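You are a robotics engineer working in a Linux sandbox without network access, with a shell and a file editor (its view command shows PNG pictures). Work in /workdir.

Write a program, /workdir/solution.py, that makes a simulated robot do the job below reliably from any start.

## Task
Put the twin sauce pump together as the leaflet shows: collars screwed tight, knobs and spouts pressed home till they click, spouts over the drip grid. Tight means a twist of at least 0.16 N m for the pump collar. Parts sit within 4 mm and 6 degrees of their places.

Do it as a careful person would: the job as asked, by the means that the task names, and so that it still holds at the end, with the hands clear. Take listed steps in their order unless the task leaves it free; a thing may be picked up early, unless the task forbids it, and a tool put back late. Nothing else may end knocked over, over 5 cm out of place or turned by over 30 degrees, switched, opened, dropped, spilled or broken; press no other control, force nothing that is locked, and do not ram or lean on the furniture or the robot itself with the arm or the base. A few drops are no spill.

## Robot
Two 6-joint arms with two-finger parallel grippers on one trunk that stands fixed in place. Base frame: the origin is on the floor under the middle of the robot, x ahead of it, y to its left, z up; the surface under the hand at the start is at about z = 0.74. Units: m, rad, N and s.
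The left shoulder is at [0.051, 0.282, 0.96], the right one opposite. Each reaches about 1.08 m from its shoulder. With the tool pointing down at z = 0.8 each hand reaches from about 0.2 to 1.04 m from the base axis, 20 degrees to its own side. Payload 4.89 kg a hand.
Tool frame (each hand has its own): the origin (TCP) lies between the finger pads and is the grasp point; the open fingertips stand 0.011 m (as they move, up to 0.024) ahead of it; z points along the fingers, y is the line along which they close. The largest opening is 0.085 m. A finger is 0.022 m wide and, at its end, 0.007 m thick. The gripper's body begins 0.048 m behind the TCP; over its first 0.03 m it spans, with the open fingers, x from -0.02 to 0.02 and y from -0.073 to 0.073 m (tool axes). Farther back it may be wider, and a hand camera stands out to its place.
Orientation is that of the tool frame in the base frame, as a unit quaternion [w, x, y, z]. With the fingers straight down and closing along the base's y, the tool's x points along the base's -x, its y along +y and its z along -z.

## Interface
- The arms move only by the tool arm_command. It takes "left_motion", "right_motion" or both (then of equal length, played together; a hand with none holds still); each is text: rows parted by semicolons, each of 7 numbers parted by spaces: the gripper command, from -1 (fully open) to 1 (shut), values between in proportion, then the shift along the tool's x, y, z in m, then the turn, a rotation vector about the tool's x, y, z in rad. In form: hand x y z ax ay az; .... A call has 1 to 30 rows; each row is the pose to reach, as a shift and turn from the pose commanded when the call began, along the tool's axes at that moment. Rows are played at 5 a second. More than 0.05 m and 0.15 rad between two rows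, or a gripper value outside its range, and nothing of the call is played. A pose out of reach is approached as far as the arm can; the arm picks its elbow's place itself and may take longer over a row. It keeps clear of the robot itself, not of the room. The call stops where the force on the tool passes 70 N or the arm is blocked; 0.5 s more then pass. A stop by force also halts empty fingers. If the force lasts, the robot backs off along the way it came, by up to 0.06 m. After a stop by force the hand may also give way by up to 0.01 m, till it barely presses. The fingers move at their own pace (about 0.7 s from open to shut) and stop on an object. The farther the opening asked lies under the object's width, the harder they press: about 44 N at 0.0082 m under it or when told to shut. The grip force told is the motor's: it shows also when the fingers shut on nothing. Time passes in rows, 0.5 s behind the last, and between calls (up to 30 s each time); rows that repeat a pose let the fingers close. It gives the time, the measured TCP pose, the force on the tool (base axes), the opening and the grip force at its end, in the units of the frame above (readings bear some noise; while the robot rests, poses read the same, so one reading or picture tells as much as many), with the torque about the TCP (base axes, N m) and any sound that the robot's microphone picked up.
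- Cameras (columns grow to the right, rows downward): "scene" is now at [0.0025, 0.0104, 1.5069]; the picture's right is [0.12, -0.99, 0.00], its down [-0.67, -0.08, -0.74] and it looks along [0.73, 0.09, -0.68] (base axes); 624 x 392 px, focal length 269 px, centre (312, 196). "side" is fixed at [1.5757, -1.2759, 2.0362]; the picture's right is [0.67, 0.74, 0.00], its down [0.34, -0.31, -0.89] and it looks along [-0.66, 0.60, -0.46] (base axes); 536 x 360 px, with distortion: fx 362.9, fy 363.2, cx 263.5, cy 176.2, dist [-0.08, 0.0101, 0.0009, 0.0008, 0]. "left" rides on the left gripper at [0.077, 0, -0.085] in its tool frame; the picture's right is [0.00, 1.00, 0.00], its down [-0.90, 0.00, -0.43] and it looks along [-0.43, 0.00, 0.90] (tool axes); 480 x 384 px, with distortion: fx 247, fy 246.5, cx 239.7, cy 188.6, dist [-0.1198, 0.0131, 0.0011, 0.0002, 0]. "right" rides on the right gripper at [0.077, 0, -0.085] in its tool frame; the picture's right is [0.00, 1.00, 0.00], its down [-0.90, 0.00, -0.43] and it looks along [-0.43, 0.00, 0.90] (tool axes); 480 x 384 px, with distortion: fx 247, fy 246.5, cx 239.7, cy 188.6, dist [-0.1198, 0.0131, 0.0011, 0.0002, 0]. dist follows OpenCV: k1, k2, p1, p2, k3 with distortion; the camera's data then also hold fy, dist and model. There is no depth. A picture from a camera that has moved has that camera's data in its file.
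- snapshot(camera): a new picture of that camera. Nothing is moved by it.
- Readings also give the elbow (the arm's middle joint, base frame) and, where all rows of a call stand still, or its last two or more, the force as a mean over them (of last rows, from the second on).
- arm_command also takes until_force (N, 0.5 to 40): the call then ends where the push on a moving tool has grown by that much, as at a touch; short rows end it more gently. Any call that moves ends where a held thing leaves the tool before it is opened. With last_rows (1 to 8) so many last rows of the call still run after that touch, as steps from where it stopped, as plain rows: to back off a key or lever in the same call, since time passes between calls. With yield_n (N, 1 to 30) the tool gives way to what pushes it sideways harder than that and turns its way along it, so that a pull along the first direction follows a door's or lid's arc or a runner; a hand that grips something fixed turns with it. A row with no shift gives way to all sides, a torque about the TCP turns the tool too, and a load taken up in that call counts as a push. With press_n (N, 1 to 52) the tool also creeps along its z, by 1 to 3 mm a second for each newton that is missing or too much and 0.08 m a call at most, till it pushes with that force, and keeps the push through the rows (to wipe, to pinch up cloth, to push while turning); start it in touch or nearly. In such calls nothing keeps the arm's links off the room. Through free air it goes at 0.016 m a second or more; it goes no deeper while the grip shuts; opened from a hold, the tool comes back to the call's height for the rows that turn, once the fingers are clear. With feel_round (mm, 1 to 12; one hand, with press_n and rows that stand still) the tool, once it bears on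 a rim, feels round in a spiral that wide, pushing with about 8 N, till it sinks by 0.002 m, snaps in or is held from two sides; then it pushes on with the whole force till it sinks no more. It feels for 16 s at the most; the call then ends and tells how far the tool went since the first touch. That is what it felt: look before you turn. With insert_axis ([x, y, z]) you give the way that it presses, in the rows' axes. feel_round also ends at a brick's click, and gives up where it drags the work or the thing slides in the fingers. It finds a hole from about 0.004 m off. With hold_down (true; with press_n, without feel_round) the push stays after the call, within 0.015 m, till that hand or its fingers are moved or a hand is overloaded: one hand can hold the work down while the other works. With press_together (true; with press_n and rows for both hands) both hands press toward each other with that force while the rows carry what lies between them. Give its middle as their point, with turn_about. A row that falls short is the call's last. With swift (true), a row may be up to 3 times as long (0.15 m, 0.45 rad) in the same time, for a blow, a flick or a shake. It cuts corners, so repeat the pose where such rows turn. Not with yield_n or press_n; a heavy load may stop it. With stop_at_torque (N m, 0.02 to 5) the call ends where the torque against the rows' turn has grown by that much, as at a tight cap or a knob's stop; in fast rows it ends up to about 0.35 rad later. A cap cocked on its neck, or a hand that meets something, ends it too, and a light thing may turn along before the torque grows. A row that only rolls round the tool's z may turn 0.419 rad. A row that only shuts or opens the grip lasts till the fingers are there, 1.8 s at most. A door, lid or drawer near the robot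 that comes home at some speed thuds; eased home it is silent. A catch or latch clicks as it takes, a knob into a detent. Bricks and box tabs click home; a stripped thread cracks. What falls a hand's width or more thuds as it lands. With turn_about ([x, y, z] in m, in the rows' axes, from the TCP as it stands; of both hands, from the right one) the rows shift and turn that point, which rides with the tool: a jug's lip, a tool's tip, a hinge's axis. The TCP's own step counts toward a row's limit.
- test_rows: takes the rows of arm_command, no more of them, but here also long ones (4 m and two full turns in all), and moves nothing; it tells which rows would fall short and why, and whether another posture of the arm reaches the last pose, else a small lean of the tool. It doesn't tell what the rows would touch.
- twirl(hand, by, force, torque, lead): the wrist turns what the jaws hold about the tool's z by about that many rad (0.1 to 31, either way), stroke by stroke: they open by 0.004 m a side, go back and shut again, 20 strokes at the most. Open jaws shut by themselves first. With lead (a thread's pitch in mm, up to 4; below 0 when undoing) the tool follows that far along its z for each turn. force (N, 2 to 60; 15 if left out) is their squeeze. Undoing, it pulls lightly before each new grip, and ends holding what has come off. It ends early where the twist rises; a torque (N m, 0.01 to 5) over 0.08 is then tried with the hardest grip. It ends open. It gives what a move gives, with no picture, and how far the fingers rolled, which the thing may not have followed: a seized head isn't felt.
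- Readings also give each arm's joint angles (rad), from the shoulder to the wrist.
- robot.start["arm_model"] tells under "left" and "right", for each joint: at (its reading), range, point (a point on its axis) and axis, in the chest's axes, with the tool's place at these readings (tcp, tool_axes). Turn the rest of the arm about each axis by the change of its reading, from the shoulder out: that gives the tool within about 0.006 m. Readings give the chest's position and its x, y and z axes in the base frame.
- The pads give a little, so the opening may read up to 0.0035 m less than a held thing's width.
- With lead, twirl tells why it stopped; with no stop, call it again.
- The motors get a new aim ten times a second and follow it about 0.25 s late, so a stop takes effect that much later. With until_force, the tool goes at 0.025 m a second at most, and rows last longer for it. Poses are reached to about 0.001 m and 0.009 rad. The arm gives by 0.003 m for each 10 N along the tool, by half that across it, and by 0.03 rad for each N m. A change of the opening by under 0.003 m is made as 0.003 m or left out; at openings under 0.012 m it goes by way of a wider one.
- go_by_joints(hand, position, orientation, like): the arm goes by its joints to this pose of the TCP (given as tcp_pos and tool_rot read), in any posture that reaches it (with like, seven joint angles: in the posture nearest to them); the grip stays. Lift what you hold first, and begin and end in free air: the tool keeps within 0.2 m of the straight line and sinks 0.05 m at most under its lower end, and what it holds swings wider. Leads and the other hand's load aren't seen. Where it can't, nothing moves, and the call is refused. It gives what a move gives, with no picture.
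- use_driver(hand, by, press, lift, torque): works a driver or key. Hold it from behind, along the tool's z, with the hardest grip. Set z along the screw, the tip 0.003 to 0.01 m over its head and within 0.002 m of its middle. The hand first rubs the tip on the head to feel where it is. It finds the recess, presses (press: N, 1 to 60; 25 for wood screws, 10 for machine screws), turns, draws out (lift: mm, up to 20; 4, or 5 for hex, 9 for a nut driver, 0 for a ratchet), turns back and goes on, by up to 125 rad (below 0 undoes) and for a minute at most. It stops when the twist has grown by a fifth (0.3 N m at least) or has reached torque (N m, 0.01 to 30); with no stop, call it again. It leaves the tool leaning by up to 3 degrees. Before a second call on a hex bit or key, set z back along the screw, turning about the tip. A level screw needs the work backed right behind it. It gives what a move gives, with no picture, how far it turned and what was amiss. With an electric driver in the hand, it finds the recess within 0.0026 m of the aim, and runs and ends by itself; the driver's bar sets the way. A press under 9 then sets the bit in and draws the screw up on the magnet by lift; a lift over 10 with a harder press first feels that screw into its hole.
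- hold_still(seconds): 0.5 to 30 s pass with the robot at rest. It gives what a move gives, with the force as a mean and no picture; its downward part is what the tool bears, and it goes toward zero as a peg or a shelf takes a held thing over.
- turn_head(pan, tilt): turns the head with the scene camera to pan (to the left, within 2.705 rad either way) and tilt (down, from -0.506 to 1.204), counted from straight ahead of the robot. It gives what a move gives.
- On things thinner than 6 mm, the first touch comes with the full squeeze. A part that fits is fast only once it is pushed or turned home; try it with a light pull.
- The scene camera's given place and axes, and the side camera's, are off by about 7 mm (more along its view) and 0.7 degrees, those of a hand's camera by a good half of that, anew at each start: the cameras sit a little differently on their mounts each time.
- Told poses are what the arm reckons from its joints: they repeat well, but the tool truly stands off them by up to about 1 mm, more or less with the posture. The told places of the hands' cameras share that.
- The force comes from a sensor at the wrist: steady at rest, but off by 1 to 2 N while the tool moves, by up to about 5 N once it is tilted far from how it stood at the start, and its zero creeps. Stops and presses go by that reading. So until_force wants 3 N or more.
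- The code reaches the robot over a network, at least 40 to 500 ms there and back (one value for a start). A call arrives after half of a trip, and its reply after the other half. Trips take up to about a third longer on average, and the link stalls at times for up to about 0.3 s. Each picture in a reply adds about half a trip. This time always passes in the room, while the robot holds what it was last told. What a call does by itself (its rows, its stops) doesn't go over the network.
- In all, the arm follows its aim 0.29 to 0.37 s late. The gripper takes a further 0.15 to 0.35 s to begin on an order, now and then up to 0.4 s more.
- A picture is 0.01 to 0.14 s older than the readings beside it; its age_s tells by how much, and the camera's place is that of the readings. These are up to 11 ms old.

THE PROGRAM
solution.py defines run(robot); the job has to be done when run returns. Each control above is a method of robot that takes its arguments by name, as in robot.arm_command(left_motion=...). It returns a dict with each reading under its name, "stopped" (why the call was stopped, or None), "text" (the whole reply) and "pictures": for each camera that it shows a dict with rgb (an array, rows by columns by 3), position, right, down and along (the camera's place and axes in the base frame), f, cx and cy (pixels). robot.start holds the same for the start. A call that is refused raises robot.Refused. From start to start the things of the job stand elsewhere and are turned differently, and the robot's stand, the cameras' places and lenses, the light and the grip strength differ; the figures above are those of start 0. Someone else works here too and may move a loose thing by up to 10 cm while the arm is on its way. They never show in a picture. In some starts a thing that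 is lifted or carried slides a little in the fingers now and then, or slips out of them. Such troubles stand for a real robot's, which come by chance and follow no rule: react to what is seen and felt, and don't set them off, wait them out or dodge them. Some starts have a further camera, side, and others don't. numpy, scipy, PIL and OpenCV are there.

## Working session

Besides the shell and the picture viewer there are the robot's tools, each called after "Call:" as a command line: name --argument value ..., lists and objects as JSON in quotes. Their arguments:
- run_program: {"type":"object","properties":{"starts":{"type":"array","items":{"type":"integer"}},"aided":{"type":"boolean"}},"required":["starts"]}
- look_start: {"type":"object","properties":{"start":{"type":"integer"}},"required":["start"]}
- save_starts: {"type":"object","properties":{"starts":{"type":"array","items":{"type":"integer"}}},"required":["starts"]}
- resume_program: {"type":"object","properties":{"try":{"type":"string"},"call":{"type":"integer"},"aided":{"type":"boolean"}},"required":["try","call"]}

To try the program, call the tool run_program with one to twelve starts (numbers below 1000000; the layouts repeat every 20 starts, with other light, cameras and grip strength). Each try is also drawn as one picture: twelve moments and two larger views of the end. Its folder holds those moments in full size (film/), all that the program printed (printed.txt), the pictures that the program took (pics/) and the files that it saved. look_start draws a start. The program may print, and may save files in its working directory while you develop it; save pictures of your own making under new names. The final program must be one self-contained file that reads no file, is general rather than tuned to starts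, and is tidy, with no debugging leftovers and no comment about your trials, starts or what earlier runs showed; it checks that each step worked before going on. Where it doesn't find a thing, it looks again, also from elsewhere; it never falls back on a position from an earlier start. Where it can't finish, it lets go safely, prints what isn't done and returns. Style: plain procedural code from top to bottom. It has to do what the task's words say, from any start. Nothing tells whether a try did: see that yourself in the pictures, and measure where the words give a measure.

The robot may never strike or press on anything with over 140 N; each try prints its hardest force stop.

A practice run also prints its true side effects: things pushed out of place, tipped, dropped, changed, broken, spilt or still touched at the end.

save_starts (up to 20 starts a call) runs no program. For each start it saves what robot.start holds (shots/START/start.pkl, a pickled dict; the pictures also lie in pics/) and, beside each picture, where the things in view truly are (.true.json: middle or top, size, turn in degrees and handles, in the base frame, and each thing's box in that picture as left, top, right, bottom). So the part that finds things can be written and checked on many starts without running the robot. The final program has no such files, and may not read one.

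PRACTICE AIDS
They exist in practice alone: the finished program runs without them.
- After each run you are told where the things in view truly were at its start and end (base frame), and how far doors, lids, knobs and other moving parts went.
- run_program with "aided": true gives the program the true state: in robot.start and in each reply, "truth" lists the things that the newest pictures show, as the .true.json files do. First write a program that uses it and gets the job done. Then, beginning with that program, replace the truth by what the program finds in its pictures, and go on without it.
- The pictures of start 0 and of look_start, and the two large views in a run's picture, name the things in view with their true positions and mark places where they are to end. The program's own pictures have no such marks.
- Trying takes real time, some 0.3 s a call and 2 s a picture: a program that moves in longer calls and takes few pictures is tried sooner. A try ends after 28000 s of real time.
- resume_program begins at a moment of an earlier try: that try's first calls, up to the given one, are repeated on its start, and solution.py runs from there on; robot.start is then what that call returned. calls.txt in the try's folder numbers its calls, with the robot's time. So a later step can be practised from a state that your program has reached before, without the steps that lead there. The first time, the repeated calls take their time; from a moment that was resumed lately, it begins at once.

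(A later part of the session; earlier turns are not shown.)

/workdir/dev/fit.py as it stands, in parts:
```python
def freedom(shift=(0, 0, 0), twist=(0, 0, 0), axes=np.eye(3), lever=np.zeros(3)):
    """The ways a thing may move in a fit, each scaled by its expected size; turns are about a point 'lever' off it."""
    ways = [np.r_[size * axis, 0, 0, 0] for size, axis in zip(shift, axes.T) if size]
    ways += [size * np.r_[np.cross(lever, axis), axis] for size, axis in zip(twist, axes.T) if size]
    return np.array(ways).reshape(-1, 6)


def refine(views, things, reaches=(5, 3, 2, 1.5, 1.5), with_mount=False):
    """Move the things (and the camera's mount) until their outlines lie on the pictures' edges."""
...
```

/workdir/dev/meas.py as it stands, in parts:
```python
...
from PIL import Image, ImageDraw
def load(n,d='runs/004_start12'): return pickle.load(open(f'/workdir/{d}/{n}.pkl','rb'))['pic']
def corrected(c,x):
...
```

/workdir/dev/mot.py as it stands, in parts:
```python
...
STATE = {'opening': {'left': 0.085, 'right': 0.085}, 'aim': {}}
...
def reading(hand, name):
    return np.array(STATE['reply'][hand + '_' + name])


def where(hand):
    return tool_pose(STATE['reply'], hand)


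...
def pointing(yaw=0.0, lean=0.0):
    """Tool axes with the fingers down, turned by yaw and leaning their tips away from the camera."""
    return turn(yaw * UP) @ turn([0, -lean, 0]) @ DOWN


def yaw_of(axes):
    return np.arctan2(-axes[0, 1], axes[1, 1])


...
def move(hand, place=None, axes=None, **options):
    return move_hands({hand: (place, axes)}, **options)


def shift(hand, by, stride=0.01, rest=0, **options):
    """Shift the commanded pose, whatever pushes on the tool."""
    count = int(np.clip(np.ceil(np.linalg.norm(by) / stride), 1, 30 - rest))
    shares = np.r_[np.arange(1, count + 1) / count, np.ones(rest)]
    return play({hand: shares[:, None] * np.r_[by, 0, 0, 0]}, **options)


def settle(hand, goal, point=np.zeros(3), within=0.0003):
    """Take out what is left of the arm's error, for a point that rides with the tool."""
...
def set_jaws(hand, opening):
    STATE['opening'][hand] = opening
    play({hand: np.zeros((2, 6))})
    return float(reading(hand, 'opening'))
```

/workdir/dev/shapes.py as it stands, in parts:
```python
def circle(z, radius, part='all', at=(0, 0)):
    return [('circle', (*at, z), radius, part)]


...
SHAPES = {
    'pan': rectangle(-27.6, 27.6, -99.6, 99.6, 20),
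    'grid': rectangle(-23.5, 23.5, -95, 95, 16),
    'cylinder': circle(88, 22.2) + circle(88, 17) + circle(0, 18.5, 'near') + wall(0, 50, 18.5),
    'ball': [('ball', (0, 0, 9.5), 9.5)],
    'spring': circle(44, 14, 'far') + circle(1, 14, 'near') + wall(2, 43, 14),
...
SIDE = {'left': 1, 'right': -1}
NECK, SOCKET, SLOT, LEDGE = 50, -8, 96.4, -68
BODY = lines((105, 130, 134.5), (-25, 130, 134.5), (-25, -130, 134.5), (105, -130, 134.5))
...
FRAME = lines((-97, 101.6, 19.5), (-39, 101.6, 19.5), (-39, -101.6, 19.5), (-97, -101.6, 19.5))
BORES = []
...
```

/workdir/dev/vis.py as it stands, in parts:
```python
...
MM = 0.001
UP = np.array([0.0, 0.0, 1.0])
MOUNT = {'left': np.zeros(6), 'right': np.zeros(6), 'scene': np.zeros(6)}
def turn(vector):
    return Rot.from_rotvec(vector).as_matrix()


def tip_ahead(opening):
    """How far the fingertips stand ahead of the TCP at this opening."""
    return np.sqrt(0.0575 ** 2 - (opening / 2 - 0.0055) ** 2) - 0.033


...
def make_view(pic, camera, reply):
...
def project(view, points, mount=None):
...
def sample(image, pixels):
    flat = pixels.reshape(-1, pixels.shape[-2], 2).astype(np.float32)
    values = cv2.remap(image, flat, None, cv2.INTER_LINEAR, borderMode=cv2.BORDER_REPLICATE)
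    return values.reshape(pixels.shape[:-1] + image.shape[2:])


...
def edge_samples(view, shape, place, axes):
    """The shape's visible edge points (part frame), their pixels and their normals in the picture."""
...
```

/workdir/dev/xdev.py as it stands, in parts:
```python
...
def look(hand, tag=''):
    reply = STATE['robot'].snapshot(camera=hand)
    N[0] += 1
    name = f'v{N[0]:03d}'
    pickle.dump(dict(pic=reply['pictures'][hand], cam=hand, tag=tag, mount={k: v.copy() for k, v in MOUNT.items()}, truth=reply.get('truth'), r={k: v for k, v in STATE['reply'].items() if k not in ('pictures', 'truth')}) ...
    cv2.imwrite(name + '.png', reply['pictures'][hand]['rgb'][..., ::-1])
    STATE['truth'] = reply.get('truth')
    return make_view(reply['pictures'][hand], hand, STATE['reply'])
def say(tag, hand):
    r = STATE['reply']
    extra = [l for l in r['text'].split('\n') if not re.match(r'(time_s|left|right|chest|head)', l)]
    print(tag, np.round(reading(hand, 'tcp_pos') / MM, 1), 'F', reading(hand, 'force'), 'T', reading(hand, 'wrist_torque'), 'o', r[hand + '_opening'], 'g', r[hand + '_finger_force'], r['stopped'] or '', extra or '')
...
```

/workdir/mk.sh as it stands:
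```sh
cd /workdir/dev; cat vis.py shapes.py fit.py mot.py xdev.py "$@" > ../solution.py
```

```bash
cd /workdir; cat >> dev/fit.py <<'E'


def edge_field(view, blur):
    """Products of the colour gradients, scaled so that faint and strong edges count much alike."""
    if ('field', blur) not in view:
        image = cv2.GaussianBlur(view['rgb'].astype(np.float32), (0, 0), blur)
        gx, gy = (cv2.Sobel(image, -1, *order, scale=(0.5 + blur / 2) / 8) for order in ((1, 0), (0, 1)))
        xx, xy, yy = (gx * gx).sum(2), (gx * gy).sum(2), (gy * gy).sum(2)
        size = np.sqrt(xx + yy) + 1e-3
        view['field', blur] = np.dstack([xx - yy, 2 * xy]) / (size * (size + 12))[..., None]
    return view['field', blur]


def edge_scores(view, shape, place, axes, changes, blur):
    """How well the shape's outline lies on edges after each of the changes (rows of shift and turn)."""
    points, _, normals = edge_samples(view, shape, place, axes)
    if len(points) < 6:
        return np.zeros(len(changes))
    every = max(1, len(points) // 120)
    arm, normals = points[::every] @ axes.T, normals[::every]
    double = np.c_[normals[:, 0] ** 2 - normals[:, 1] ** 2, 2 * normals[:, 0] * normals[:, 1]]
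    scores = []
    for some in np.array_split(changes, len(changes) // 2000 + 1):
        world = place + some[:, None, :3] + arm @ turn(some[:, 3:]).transpose(0, 2, 1)
        scores.append((sample(edge_field(view, blur), project(view, world)) * double).sum(2).mean(1))
    return np.concatenate(scores)


def search(view, thing, ways, tries=3):
    """Scan the thing over a grid and refine the best spots; each way is a step (shift and turn) and a count."""
    steps = np.array([step for step, _ in ways])
    grid = np.stack(np.meshgrid(*[np.arange(-count, count + 1) for _, count in ways], indexing='ij'), -1).reshape(-1, len(ways))
    pitch = np.linalg.norm(steps[0, :3]) * view['focal'][0] / np.linalg.norm(thing['place'] - view['place'])
    blur = float(np.clip(np.round(pitch * 1.2) / 2, 1, 3))
    scores = edge_scores(view, thing['shape'], thing['place'], thing['axes'], grid @ steps, blur)
    found = []
    for _ in range(tries):
        best = scores.argmax()
        if scores[best] < -1:
            break
        change = grid[best] @ steps
        found.append(dict(thing, place=thing['place'] + change[:3], axes=turn(change[3:]) @ thing['axes']))
        refine([view], found[-1:], (2.5, 2, 1.5, 1.5))
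        scores[abs(grid - grid[best]).max(1) <= 1] = -2
    thing.update(max(found, key=lambda spot: spot['match']))


def on_table(span, step=0.0015, swing=0.0, swing_step=0.02):
    count = int(np.ceil(span / step))
    return [(step * np.eye(6)[0], count), (step * np.eye(6)[1], count), (swing_step * np.eye(6)[5], int(np.ceil(swing / swing_step)))]
E
cat > dev/dbg.py <<'E'
import sys,pickle,glob,time
from PIL import Image
for f in ('vis','shapes','fit'): exec(open(f'/workdir/dev/{f}.py').read())
def lv(n,d,usemount=True):
    if isinstance(d,int): d=glob.glob(f'/workdir/runs/{d:03d}_*')[0]
    if isinstance(n,int): n=f'v{n:03d}'
    D=pickle.load(open(f'{d}/{n}.pkl','rb')); v=make_view(D['pic'],D.get('cam','left'),D['r']); v['D']=D
    if usemount and 'mount' in D: MOUNT.update(D['mount'])
    return v
def show(tag, t):
    print(tag, np.round(t['place'] / MM, 1), np.round(np.degrees(Rot.from_matrix(t['axes']).as_rotvec()), 2), 'match', round(t['match'], 2), t['count'])
def overlay(v,items,size=400,pad=12,full=False):
    items=[(t['shape'],t['place'],t['axes']) if isinstance(t,dict) else t for t in items]
    px=np.concatenate([edge_samples(v,*it)[1] for it in items]+[np.zeros((0,2))])
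    if full or len(px)==0: c=np.array([240,192]); half=240
    else: c=(px.min(0)+px.max(0))/2; half=(px.max(0)-px.min(0)).max()/2+pad
    s=size/(2*half); M=np.array([[-s,0,size/2+s*c[0]],[0,-s,size/2+s*c[1]]])
    im=cv2.warpAffine(v['rgb'],M,(size,size),flags=cv2.INTER_CUBIC)
    for p in px@M[:,:2].T+M[:,2]: cv2.circle(im,(int(p[0]*8),int(p[1]*8)),7,(0,255,0),-1,cv2.LINE_AA,3)
    return im[size//10:-size//10] if full else im
def grid(ims,cols,name='a'):
    ims=list(ims)
    while len(ims)%cols: ims.append(ims[0]*0)
    Image.fromarray(np.vstack([np.hstack(ims[i:i+cols]) for i in range(0,len(ims),cols)])).save(f'/workdir/pics/{name}.png')
def plane(v,o,a,b,na,nb,res=0.2,tick=10):
    A,B=np.meshgrid(np.arange(*na,res),np.arange(nb[1],nb[0],-res)); P=np.array(o)+MM*(A[...,None]*a+B[...,None]*b)
    im=np.ascontiguousarray(cv2.remap(v['rgb'],project(v,P).astype(np.float32),None,cv2.INTER_CUBIC))
    for t in np.arange(np.ceil(na[0]/tick),na[1]/tick)*tick:
        X=int((t-na[0])/res); im[:,X]=im[:,X]*0.7+[0,76,0]; cv2.putText(im,f'{t:.0f}',(X+2,12),0,0.35,(255,255,0))
    for t in np.arange(np.ceil(nb[0]/tick),nb[1]/tick)*tick:
        Y=min(int((nb[1]-t)/res),len(im)-1); im[Y]=im[Y]*0.7+[0,76,0]; cv2.putText(im,f'{t:.0f}',(2,Y-2),0,0.35,(255,255,0))
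    return im
def pack(ims,W=1600,name='a'):
    x=y=h=0; out=np.zeros((3000,W,3),np.uint8)
    for im in ims:
        if x+im.shape[1]>W: x=0;y+=h+4;h=0
        out[y:y+im.shape[0],x:x+im.shape[1]]=im; x+=im.shape[1]+4; h=max(h,im.shape[0])
    Image.fromarray(out[:y+h]).save(f'/workdir/pics/{name}.png')
E
cat > dev/t1.py <<'E'
from dbg import *
P={'left':dict(cylinder=(910,440),ring=(750,440),plunger=(910,355),collar=(830,355),knob=(807,270)),'right':dict(cylinder=(906,-167),ring=(746,-176),plunger=(911,-252),collar=(831,-256),knob=(812,-342))}
ims=[]
for h,ns,ss in(('left',(1,2,3,4),(10,11)),('right',(5,6,7,8),(12,13))):
    V=[lv(n,8,False) for n in ns]; MOUNT[h]=np.zeros(6)
    T=[dict(n=n,shape=SHAPES[n],place=np.r_[p,744]*MM,axes=np.eye(3),free=freedom((0.01,0.01,0.0005))) for n,p in P[h].items()]
    for t in T: search(V[0],t,on_table(0.015,0.002)); show(t['n'],t)
    refine(V[:1],T,(4,3,2),True); print(MOUNT[h].round(4))
    refine(V,T,(6,5,4,3,2,1.5,1.5),True); print(MOUNT[h].round(4))
    for t in T: show(t['n'],t)
    for n in ss:
        v=lv(n,8,False); st=dict(shape=BODY+FRAME+BORES,place=np.array([.745,.045,.74]),axes=np.eye(3),free=freedom((0.01,0.01,0.001),(0,0,0.1)))
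        t0=time.time(); search(v,st,on_table(0.012,0.0015,0.04)); show('st',st); print(time.time()-t0)
    ims+=[overlay(V[1],T,800,full=True)]
grid(ims,2)
E
cd dev; python3 t1.py
```

```text
cylinder [911.6 440.  743.8] [0. 0. 0.] match 0.67 172
ring [753.  440.4 744. ] [0. 0. 0.] match 0.54 60
plunger [911.9 355.7 744. ] [0. 0. 0.] match 0.46 130
collar [831.8 355.9 744. ] [0. 0. 0.] match 0.55 89
knob [809.  271.4 743.9] [0. 0. 0.] match 0.46 131
[ 0.0002  0.001  -0.0022  0.003  -0.0011 -0.0006]
[-0.0013  0.0011 -0.0018  0.0049 -0.0032  0.0052]
cylinder [912.  437.8 743.9] [0. 0. 0.] match 0.7 601
ring [752.2 439.2 743.9] [0. 0. 0.] match 0.55 232
plunger [911.4 352.9 744. ] [0. 0. 0.] match 0.49 464
collar [831.2 353.7 743.8] [0. 0. 0.] match 0.51 352
knob [807.6 268.8 744. ] [0. 0. 0.] match 0.55 517
st [751.6  43.1 739.7] [ 0.    0.   -0.66] match 0.6 699
0.09760212898254395
st [751.6  42.8 739.9] [ 0.    0.   -0.65] match 0.52 639
0.07614254951477051
cylinder [ 901.3 -174.9  743.9] [0. 0. 0.] match 0.44 171
ring [ 747.5 -182.5  744. ] [0. 0. 0.] match 0.48 58
plunger [ 905.7 -256.7  744. ] [0. 0. 0.] match 0.36 130
collar [ 827.  -260.2  744. ] [0. 0. 0.] match 0.39 90
knob [ 810.9 -343.8  744. ] [0. 0. 0.] match 0.44 131
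[-0.0003  0.0027 -0.0087  0.0025  0.0026  0.0013]
[ 0.0042  0.0022 -0.0092 -0.0017  0.0027 -0.0019]
cylinder [ 906.  -167.7  744. ] [0. 0. 0.] match 0.63 521
ring [ 746.8 -176.1  743.9] [0. 0. 0.] match 0.51 232
plunger [ 910.3 -252.2  743.9] [0. 0. 0.] match 0.45 453
collar [ 830.5 -256.3  743.5] [0. 0. 0.] match 0.48 355
knob [ 812.3 -342.2  744.2] [0. 0. 0.] match 0.52 521
st [751.6  44.3 739.8] [ 0.   0.  -0.3] match 0.49 698
0.09265708923339844
st [751.6  44.5 739.6] [ 0.    0.   -0.25] match 0.46 642
0.07427120208740234
```

View /workdir/pics/a.png

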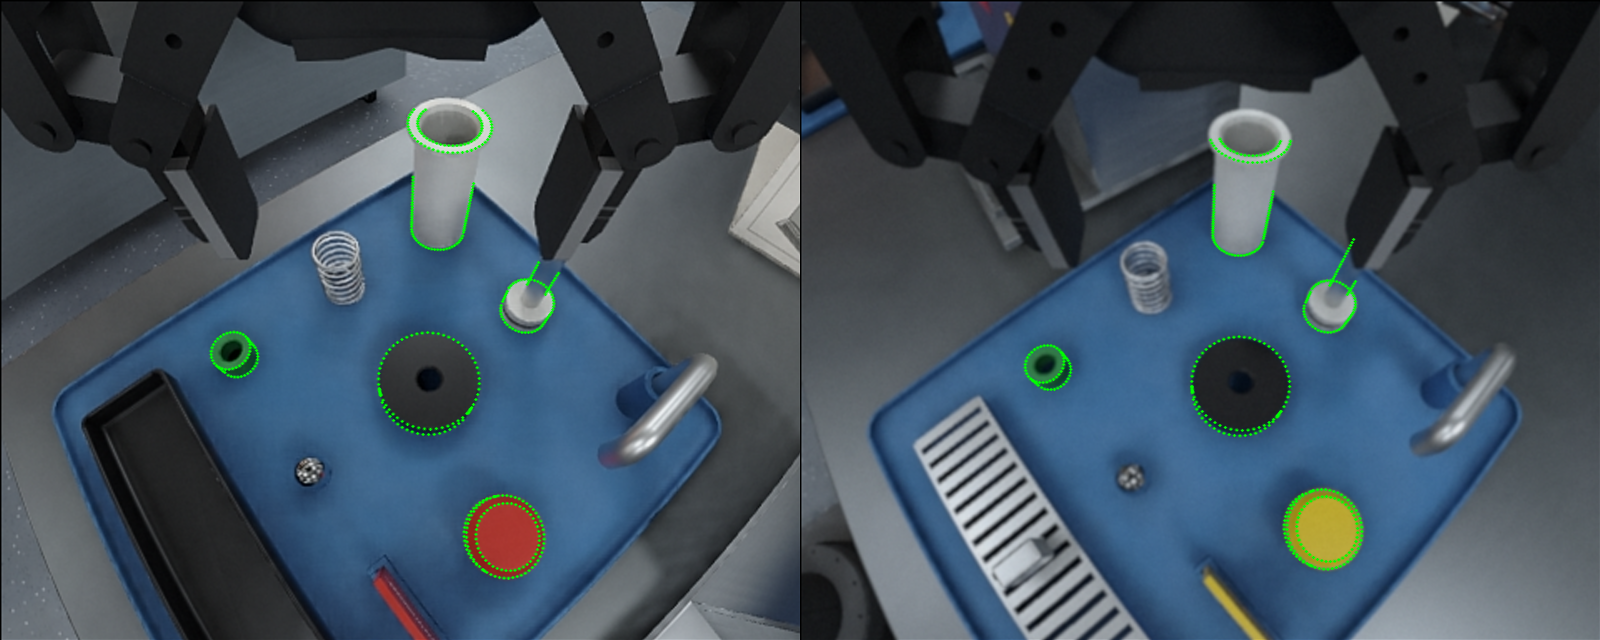

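```bash
cd /workdir
cat > dev/x12.py <<'E'

HOME = {'left': np.array([0.68, 0.40, 0.98]), 'right': np.array([0.68, -0.33, 0.98])}
OFF = dict(pan=(-225, 0), grid=(-225, 0), cylinder=(0, 85), ball=(-160, 0), spring=(-80, 85), plunger=(0, 0), collar=(-80, 0), ring=(-160, 85), knob=(-102.5, -85), sign=(-160, -85), spout=(11, -85))
TRAY = {'left': (np.array([0.9115, 0.3535, 0.744]), np.eye(3)), 'right': (np.array([0.9105, -0.2522, 0.744]), turn(UP * np.radians(3)))}
# fingertips in the part's frame, width gripped, room around it, lean
GRIP = dict(pan=((0, 98.7, 10.5), 2.5, 20, 0.2), grid=((0, 0, 19.5), 10, 20, 0.2), cylinder=((0, 0, 82), 44.4, 16, 0), ball=((0, 0, 5.5), 19, 16, 0),
            spring=((0, 0, 33), 28, 16, 0), plunger=((0, 0, 72), 12, 18, 0), collar=((0, 0, 3), 56, 16, 0), ring=((0, 0, 3), 24, 16, 0),
            knob=((0, 0, 7), 38, 16, 0), sign=((0, 0, 26), 50, 14, 0), spout=((-6, 0, 57), 12, 18, 0))
ST = dict(place=np.array([0.7516, 0.0435, 0.7398]), axes=turn(UP * np.radians(-0.4)), free=freedom((0.01, 0.01, 0.001), (0, 0, 0.1)), shape=BODY + BORES)

def begin(robot):
    STATE.update(robot=robot, reply=robot.start, truth=robot.start.get('truth'))
    MOUNT['left'] = np.array([-0.0013, 0.0011, -0.0018, 0.0049, -0.0032, 0.0052]); MOUNT['right'] = np.array([0.0042, 0.0022, -0.0092, -0.0017, 0.0027, -0.0019])

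def travel(hand, place, axes, z=0.95):
    here = where(hand)[0]
    z = max(z, place[2])
    if here[2] < z - 0.01:
        move(hand, np.r_[min(here[0], 0.87), here[1], z])
    move(hand, np.r_[min(place[0], 0.87), place[1], z], axes)
    move(hand, place, axes)

def pick(hand, name, squeeze=0.0, z=0.95):
    p, R = TRAY[hand]
    part = dict(shape=SHAPES[name], place=p + R @ np.r_[OFF[name], 0] * MM, axes=R, free=freedom((0.01, 0.01, 0.0003), (0, 0, 0.1 if name in ('pan', 'grid', 'sign', 'spout') else 0)))
    tip, width, room, lean = GRIP[name]
    tip = np.array(tip) * MM
    A = pointing(yaw_of(part['axes']), lean)
    tcp = part['place'] + part['axes'] @ tip - tip_ahead(width * MM) * A[:, 2]
    STATE['opening'][hand] = 0.085
    travel(hand, tcp + 0.05 * UP + [-0.01, 0, 0], A, z)
    v = look(hand, name)
    if name not in ('ball', 'spring', 'grid'):
        search(v, part, on_table(0.005, 0.001, 0.02 if name in ('pan', 'sign', 'spout') else 0, 0.01)); show(name, part)
    A = pointing(yaw_of(part['axes']), lean)
    tcp = part['place'] + part['axes'] @ tip - tip_ahead(width * MM) * A[:, 2]
    STATE['opening'][hand] = (width + room) * MM
    move(hand, tcp + 0.03 * UP, A, rest=2)
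    move(hand, tcp, A, stride=0.012); settle(hand, tcp)
    set_jaws(hand, squeeze); say(' shut', hand)
    here, A = where(hand)
    local = (part['place'] - here) @ A
    if name not in ('pan',): local[1] = (-tip @ part['axes'].T @ A)[1]
    held = dict(name=name, place=local, axes=A.T @ part['axes'])
    move(hand, here + 0.035 * UP, stride=0.012); say(' lifted', hand)
    return held

def seen_in_hand(hand, v, held):
    here, A = where(hand)
    t = dict(shape=SHAPES[held['name']], place=here + A @ held['place'], axes=A @ held['axes'])
    p0, R0 = t['place'], t['axes']
    t['free'] = freedom((0.002, 0.0005, 0.002), (0.02 if held['name'] == 'pan' else 0.005, 0.05, 0.02 if held['name'] in ('pan', 'grid', 'sign', 'spout') else 0), A, A @ (held['place'] - [0, 0, 0.018]))
    refine([v], [t], (4, 3, 2, 1.5, 1.5))
    print(' in hand', np.round((t['place'] - p0) / MM, 1), np.round(np.degrees(Rot.from_matrix(t['axes'] @ R0.T).as_rotvec()), 1), round(t['match'], 2), t['count'])
    return dict(held, place=(t['place'] - here) @ A, axes=A.T @ t['axes'])

def tool_for(held, at):
    goal = ST['place'] + ST['axes'] @ np.array(at) * MM
    A = ST['axes'] @ held['axes'].T
    return goal - A @ held['place'], A, goal

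def bring(hand, held, at, z=1.0, use=False):
    tcp, A, goal = tool_for(held, at)
    travel(hand, tcp, A, z)
    v = look(hand, 'hover ' + held['name'])
    search(v, ST, on_table(0.003, 0.001, 0.01, 0.01)); show(' station', ST)
    seen = seen_in_hand(hand, v, held)
    if use: held.update(seen)
    tcp, A, goal = tool_for(held, at)
    move(hand, tcp, A); settle(hand, goal, held['place'])

def report(tag, hand, held):
    here, A = where(hand)
    r = STATE['reply']
    extra = [l for l in r['text'].split('\n') if not re.match(r'(time_s|left|right|chest|head|stopped)', l)]
    print(' ', tag, np.round((here + A @ held['place'] - ST['place']) @ ST['axes'] / MM, 1), 'F', reading(hand, 'force'), 'Tz', reading(hand, 'wrist_torque')[2], 'o', r[hand + '_opening'], (r['stopped'] or '')[30:70], extra or '')

def lower(hand, held, by, force=5, stride=0.003):
    shift(hand, -by * MM * UP, stride=stride, until_force=force); report('lower', hand, held)

def release(hand, held, by=8, up=0.04):
    set_jaws(hand, float(reading(hand, 'opening')) + by * MM); report('open', hand, held)
    move(hand, where(hand)[0] + up * UP, stride=0.015)
    STATE['opening'][hand] = 0.085
    move(hand, where(hand)[0] + [-0.01, 0, 0.01], rest=2)
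    look(hand, 'after ' + held['name'])
    travel(hand, HOME[hand], pointing(), 0.98)
E
cat > dev/e7.py <<'E'

def run(robot):
    begin(robot)
    held = pick('left', 'pan'); ST['shape'] = BODY + FRAME
    bring('left', held, (LEDGE, 0, 40), 0.88, True); lower('left', held, 32); release('left', held)
    ST['shape'] = BODY + BORES
    held = pick('right', 'grid')
    bring('right', held, (LEDGE, 0, 45), 0.88); lower('right', held, 35); release('right', held)
    for hand in SIDE:
        held = pick(hand, 'cylinder')
        bring(hand, held, (NECK, 65 * SIDE[hand], 157), 1.0); lower(hand, held, 18); lower(hand, held, 76, stride=0.005); release(hand, held)
E
sh mk.sh x12.py e7.py
```

```text
(no output)
```

Call:
resume_program --try "008_start12" --call 38 --aided true

```text
start 12: the program ran to its end; ended at 220 s after 113 calls; force stops 0; side effects: none; picture: runs/009_start12/film.png
truly, at the start (base frame, m): sauce pump station middle [0.877, 0.049, 0.815], turned -93.0 degrees; pump cylinder middle [0.91, 0.44, 0.788], turned -90.0 degrees; valve ball middle [0.75, 0.355, 0.753], turned -90.0 degrees; pump spring middle [0.83, 0.44, 0.766], turned -90.0 degrees; pump plunger middle [0.91, 0.355, 0.791], turned -90.0 degrees; portion ring middle [0.75, 0.44, 0.751], turned -90.0 degrees; ketchup sign middle [0.75, 0.27, 0.765], turned -90.0 degrees; pump cylinder middle [0.906, -0.167, 0.788], turned -87.0 degrees; valve ball middle [0.751, -0.261, 0.753], turned -87.0 degrees; pump spring middle [0.826, -0.172, 0.766], turned -87.0 degrees; pump plunger middle [0.911, -0.252, 0.791], turned -87.0 degrees; portion ring middle [0.746, -0.176, 0.751], turned -87.0 degrees; mustard sign middle [0.755, -0.346, 0.765], turned -87.0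 degrees; drip pan middle [0.685, 0.355, 0.754], turned -90.0 degrees; drip grid middle [0.686, -0.264, 0.76], turned -87.0 degrees; pump collar middle [0.83, 0.355, 0.752], turned -90.0 degrees
truly, at the end (base frame, m): sauce pump station middle [0.751, 0.044, 0.815], turned -90.0 degrees; pump cylinder middle [0.801, 0.109, 0.848], turned -89.0 degrees; valve ball middle [0.75, 0.355, 0.753], turned -90.0 degrees; pump spring middle [0.83, 0.44, 0.766], turned -90.0 degrees; pump plunger middle [0.91, 0.355, 0.791], turned -90.0 degrees; portion ring middle [0.75, 0.44, 0.751], turned -90.0 degrees; ketchup sign middle [0.75, 0.27, 0.765], turned -90.0 degrees; pump cylinder middle [0.801, -0.02, 0.848], turned -90.0 degrees; valve ball middle [0.751, -0.261, 0.753], turned -87.0 degrees; pump spring middle [0.826, -0.172, 0.766], turned -87.0 degrees; pump plunger middle [0.911, -0.252, 0.791], turned -87.0 degrees; portion ring middle [0.746, -0.176, 0.751], turned -87.0 degrees; mustard sign middle [0.755, -0.346, 0.765], turned -87.0 degrees; drip pan middle [0.681, 0.044, 0.768], turned -90.0 degrees; drip grid middle [0.684, 0.045, 0.777], turned -90.0 degrees; pump collar middle [0.83, 0.355, 0.752], turned -90.0 degrees
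pan [685.  351.6 744. ] [ 0.    0.   -0.58] match 0.42 76
 shut [681.4 450.6 778.6] F [ 0.1  0.7 -0.9] T [-0.1  -0.04  0.04] o 0.003 g 34.2  
 lifted [681.5 450.7 813.2] F [-1.3 -0.8 -2.5] T [ 0.17 -0.22  0.02] o 0.003 g 34.3  
 station [749.2  42.  738.9] [ 0.    0.   -0.84] match 0.53 93
 in hand [ 0.  -0.1  0.3] [ 0.4 -1.  -0.5] 0.45 25
  lower [-67.9  -0.6  22.8] F [-0.3  0.3 -0.5] Tz 0.02 o 0.003 the force on the tool changed by as much 
  open [-67.9  -0.6  22.8] F [-0.6  0.3 -0.2] Tz 0.01 o 0.0107  
 shut [ 680.8 -265.   787.6] F [ 0.5 -0.8  0. ] T [0.15 0.06 0.03] o 0.0118 g 38.8  
 lifted [ 681.2 -264.3  821.8] F [ 0.5 -0.5 -1.3] T [0.03 0.05 0.01] o 0.0118 g 38.9  
 station [749.5  44.6 738.5] [ 0.    0.   -0.22] match 0.52 90
 in hand [ 1.3  0.1 -3.6] [-0.  -0.1  0.2] 0.43 57
  lower [-67.3   0.   25.9] F [0.9 0.1 0.6] Tz 0.0 o 0.0118  the force on the tool changed by as muc 
  open [-67.4  -0.1  26. ] F [ 0.4 -0.2  0.5] Tz 0.04 o 0.0204  
cylinder [911.1 438.6 744. ] [0. 0. 0.] match 0.74 169
 shut [911.4 438.4 848.2] F [ 0.2  0.1 -0.2] T [0.   0.02 0.03] o 0.0444 g 38.7  
 lifted [911.4 439.2 883.2] F [-0.4 -0.3 -0.9] T [ 0.07 -0.07  0.01] o 0.0444 g 38.4  
 station [752.3  43.5 739.3] [ 0.    0.   -0.96] match 0.52 633
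 in hand [ 1.   0.  -0.6] [ 0.3 -0.3  0. ] 0.59 163
  lower [ 49.9  65.2 138.8] F [-0.4 -0.5 -0.9] Tz 0.02 o 0.0444  
  lower [49.6 65.3 67.7] F [-0.2  0.   0.5] Tz 0.03 o 0.0444  the force on the tool changed by as muc 
  open [49.6 65.3 67.7] F [-0.4  0.3 -0.3] Tz 0.03 o 0.0533  
cylinder [ 906.2 -167.2  744. ] [0. 0. 3.] match 0.65 170
 shut [ 906.1 -167.3  848.6] F [-0.1 -0.5 -0.1] T [ 0.03 -0.02  0.01] o 0.0444 g 38.8  
 lifted [ 905.9 -167.5  882.8] F [-0.1 -0.2  0. ] T [ 0.01 -0.01  0.01] o 0.0444 g 38.6  
 station [751.6  44.7 739.4] [ 0.    0.   -0.29] match 0.4 634
 in hand [ 0.6  0.4 -0.4] [-0.   0.2  0. ] 0.58 155
  lower [ 49.5 -65.4 139.2] F [ 0.3 -0.4  0. ] Tz 0.03 o 0.0444  
  lower [ 50.  -64.7  66.5] F [ 0.4 -0.8  0.8] Tz 0.03 o 0.0444 : the force on the tool changed by as mu 
  open [ 50.  -64.7  66.5] F [ 0.3 -0.8  0.3] Tz 0.02 o 0.0533
```

```bash
cd /workdir; ls; ls dev runs; wc -l dev/*.py
```

```text
dev
mk.sh
pics
runs
shots
show.py
show2.py
solution.py
start0
dev:
base.py
bundle.py
cal12.npy
cam.py
dbg.py
e1.py
e2.py
e3.py
e4.py
e5.py
e6.py
e7.py
fit.py
kin.py
m1.py
m2.py
m3.py
m4.py
m5.py
meas.py
mot.py
shapes.py
sheet.py
t1.py
vis.py
x12.py
xdev.py

runs:
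003_start0
004_start12
005_start12
006_start12
007_start12
008_start12
009_start12
   48 dev/base.py
   60 dev/bundle.py
   18 dev/cam.py
   38 dev/dbg.py
   10 dev/e1.py
   47 dev/e2.py
   21 dev/e3.py
   47 dev/e4.py
   32 dev/e5.py
   68 dev/e6.py
   11 dev/e7.py
   99 dev/fit.py
   33 dev/kin.py
   21 dev/m1.py
   23 dev/m2.py
   44 dev/m3.py
    6 dev/m4.py
   30 dev/m5.py
   16 dev/meas.py
  114 dev/mot.py
   43 dev/shapes.py
    8 dev/sheet.py
   15 dev/t1.py
  142 dev/vis.py
   87 dev/x12.py
   21 dev/xdev.py
 1102 total
```

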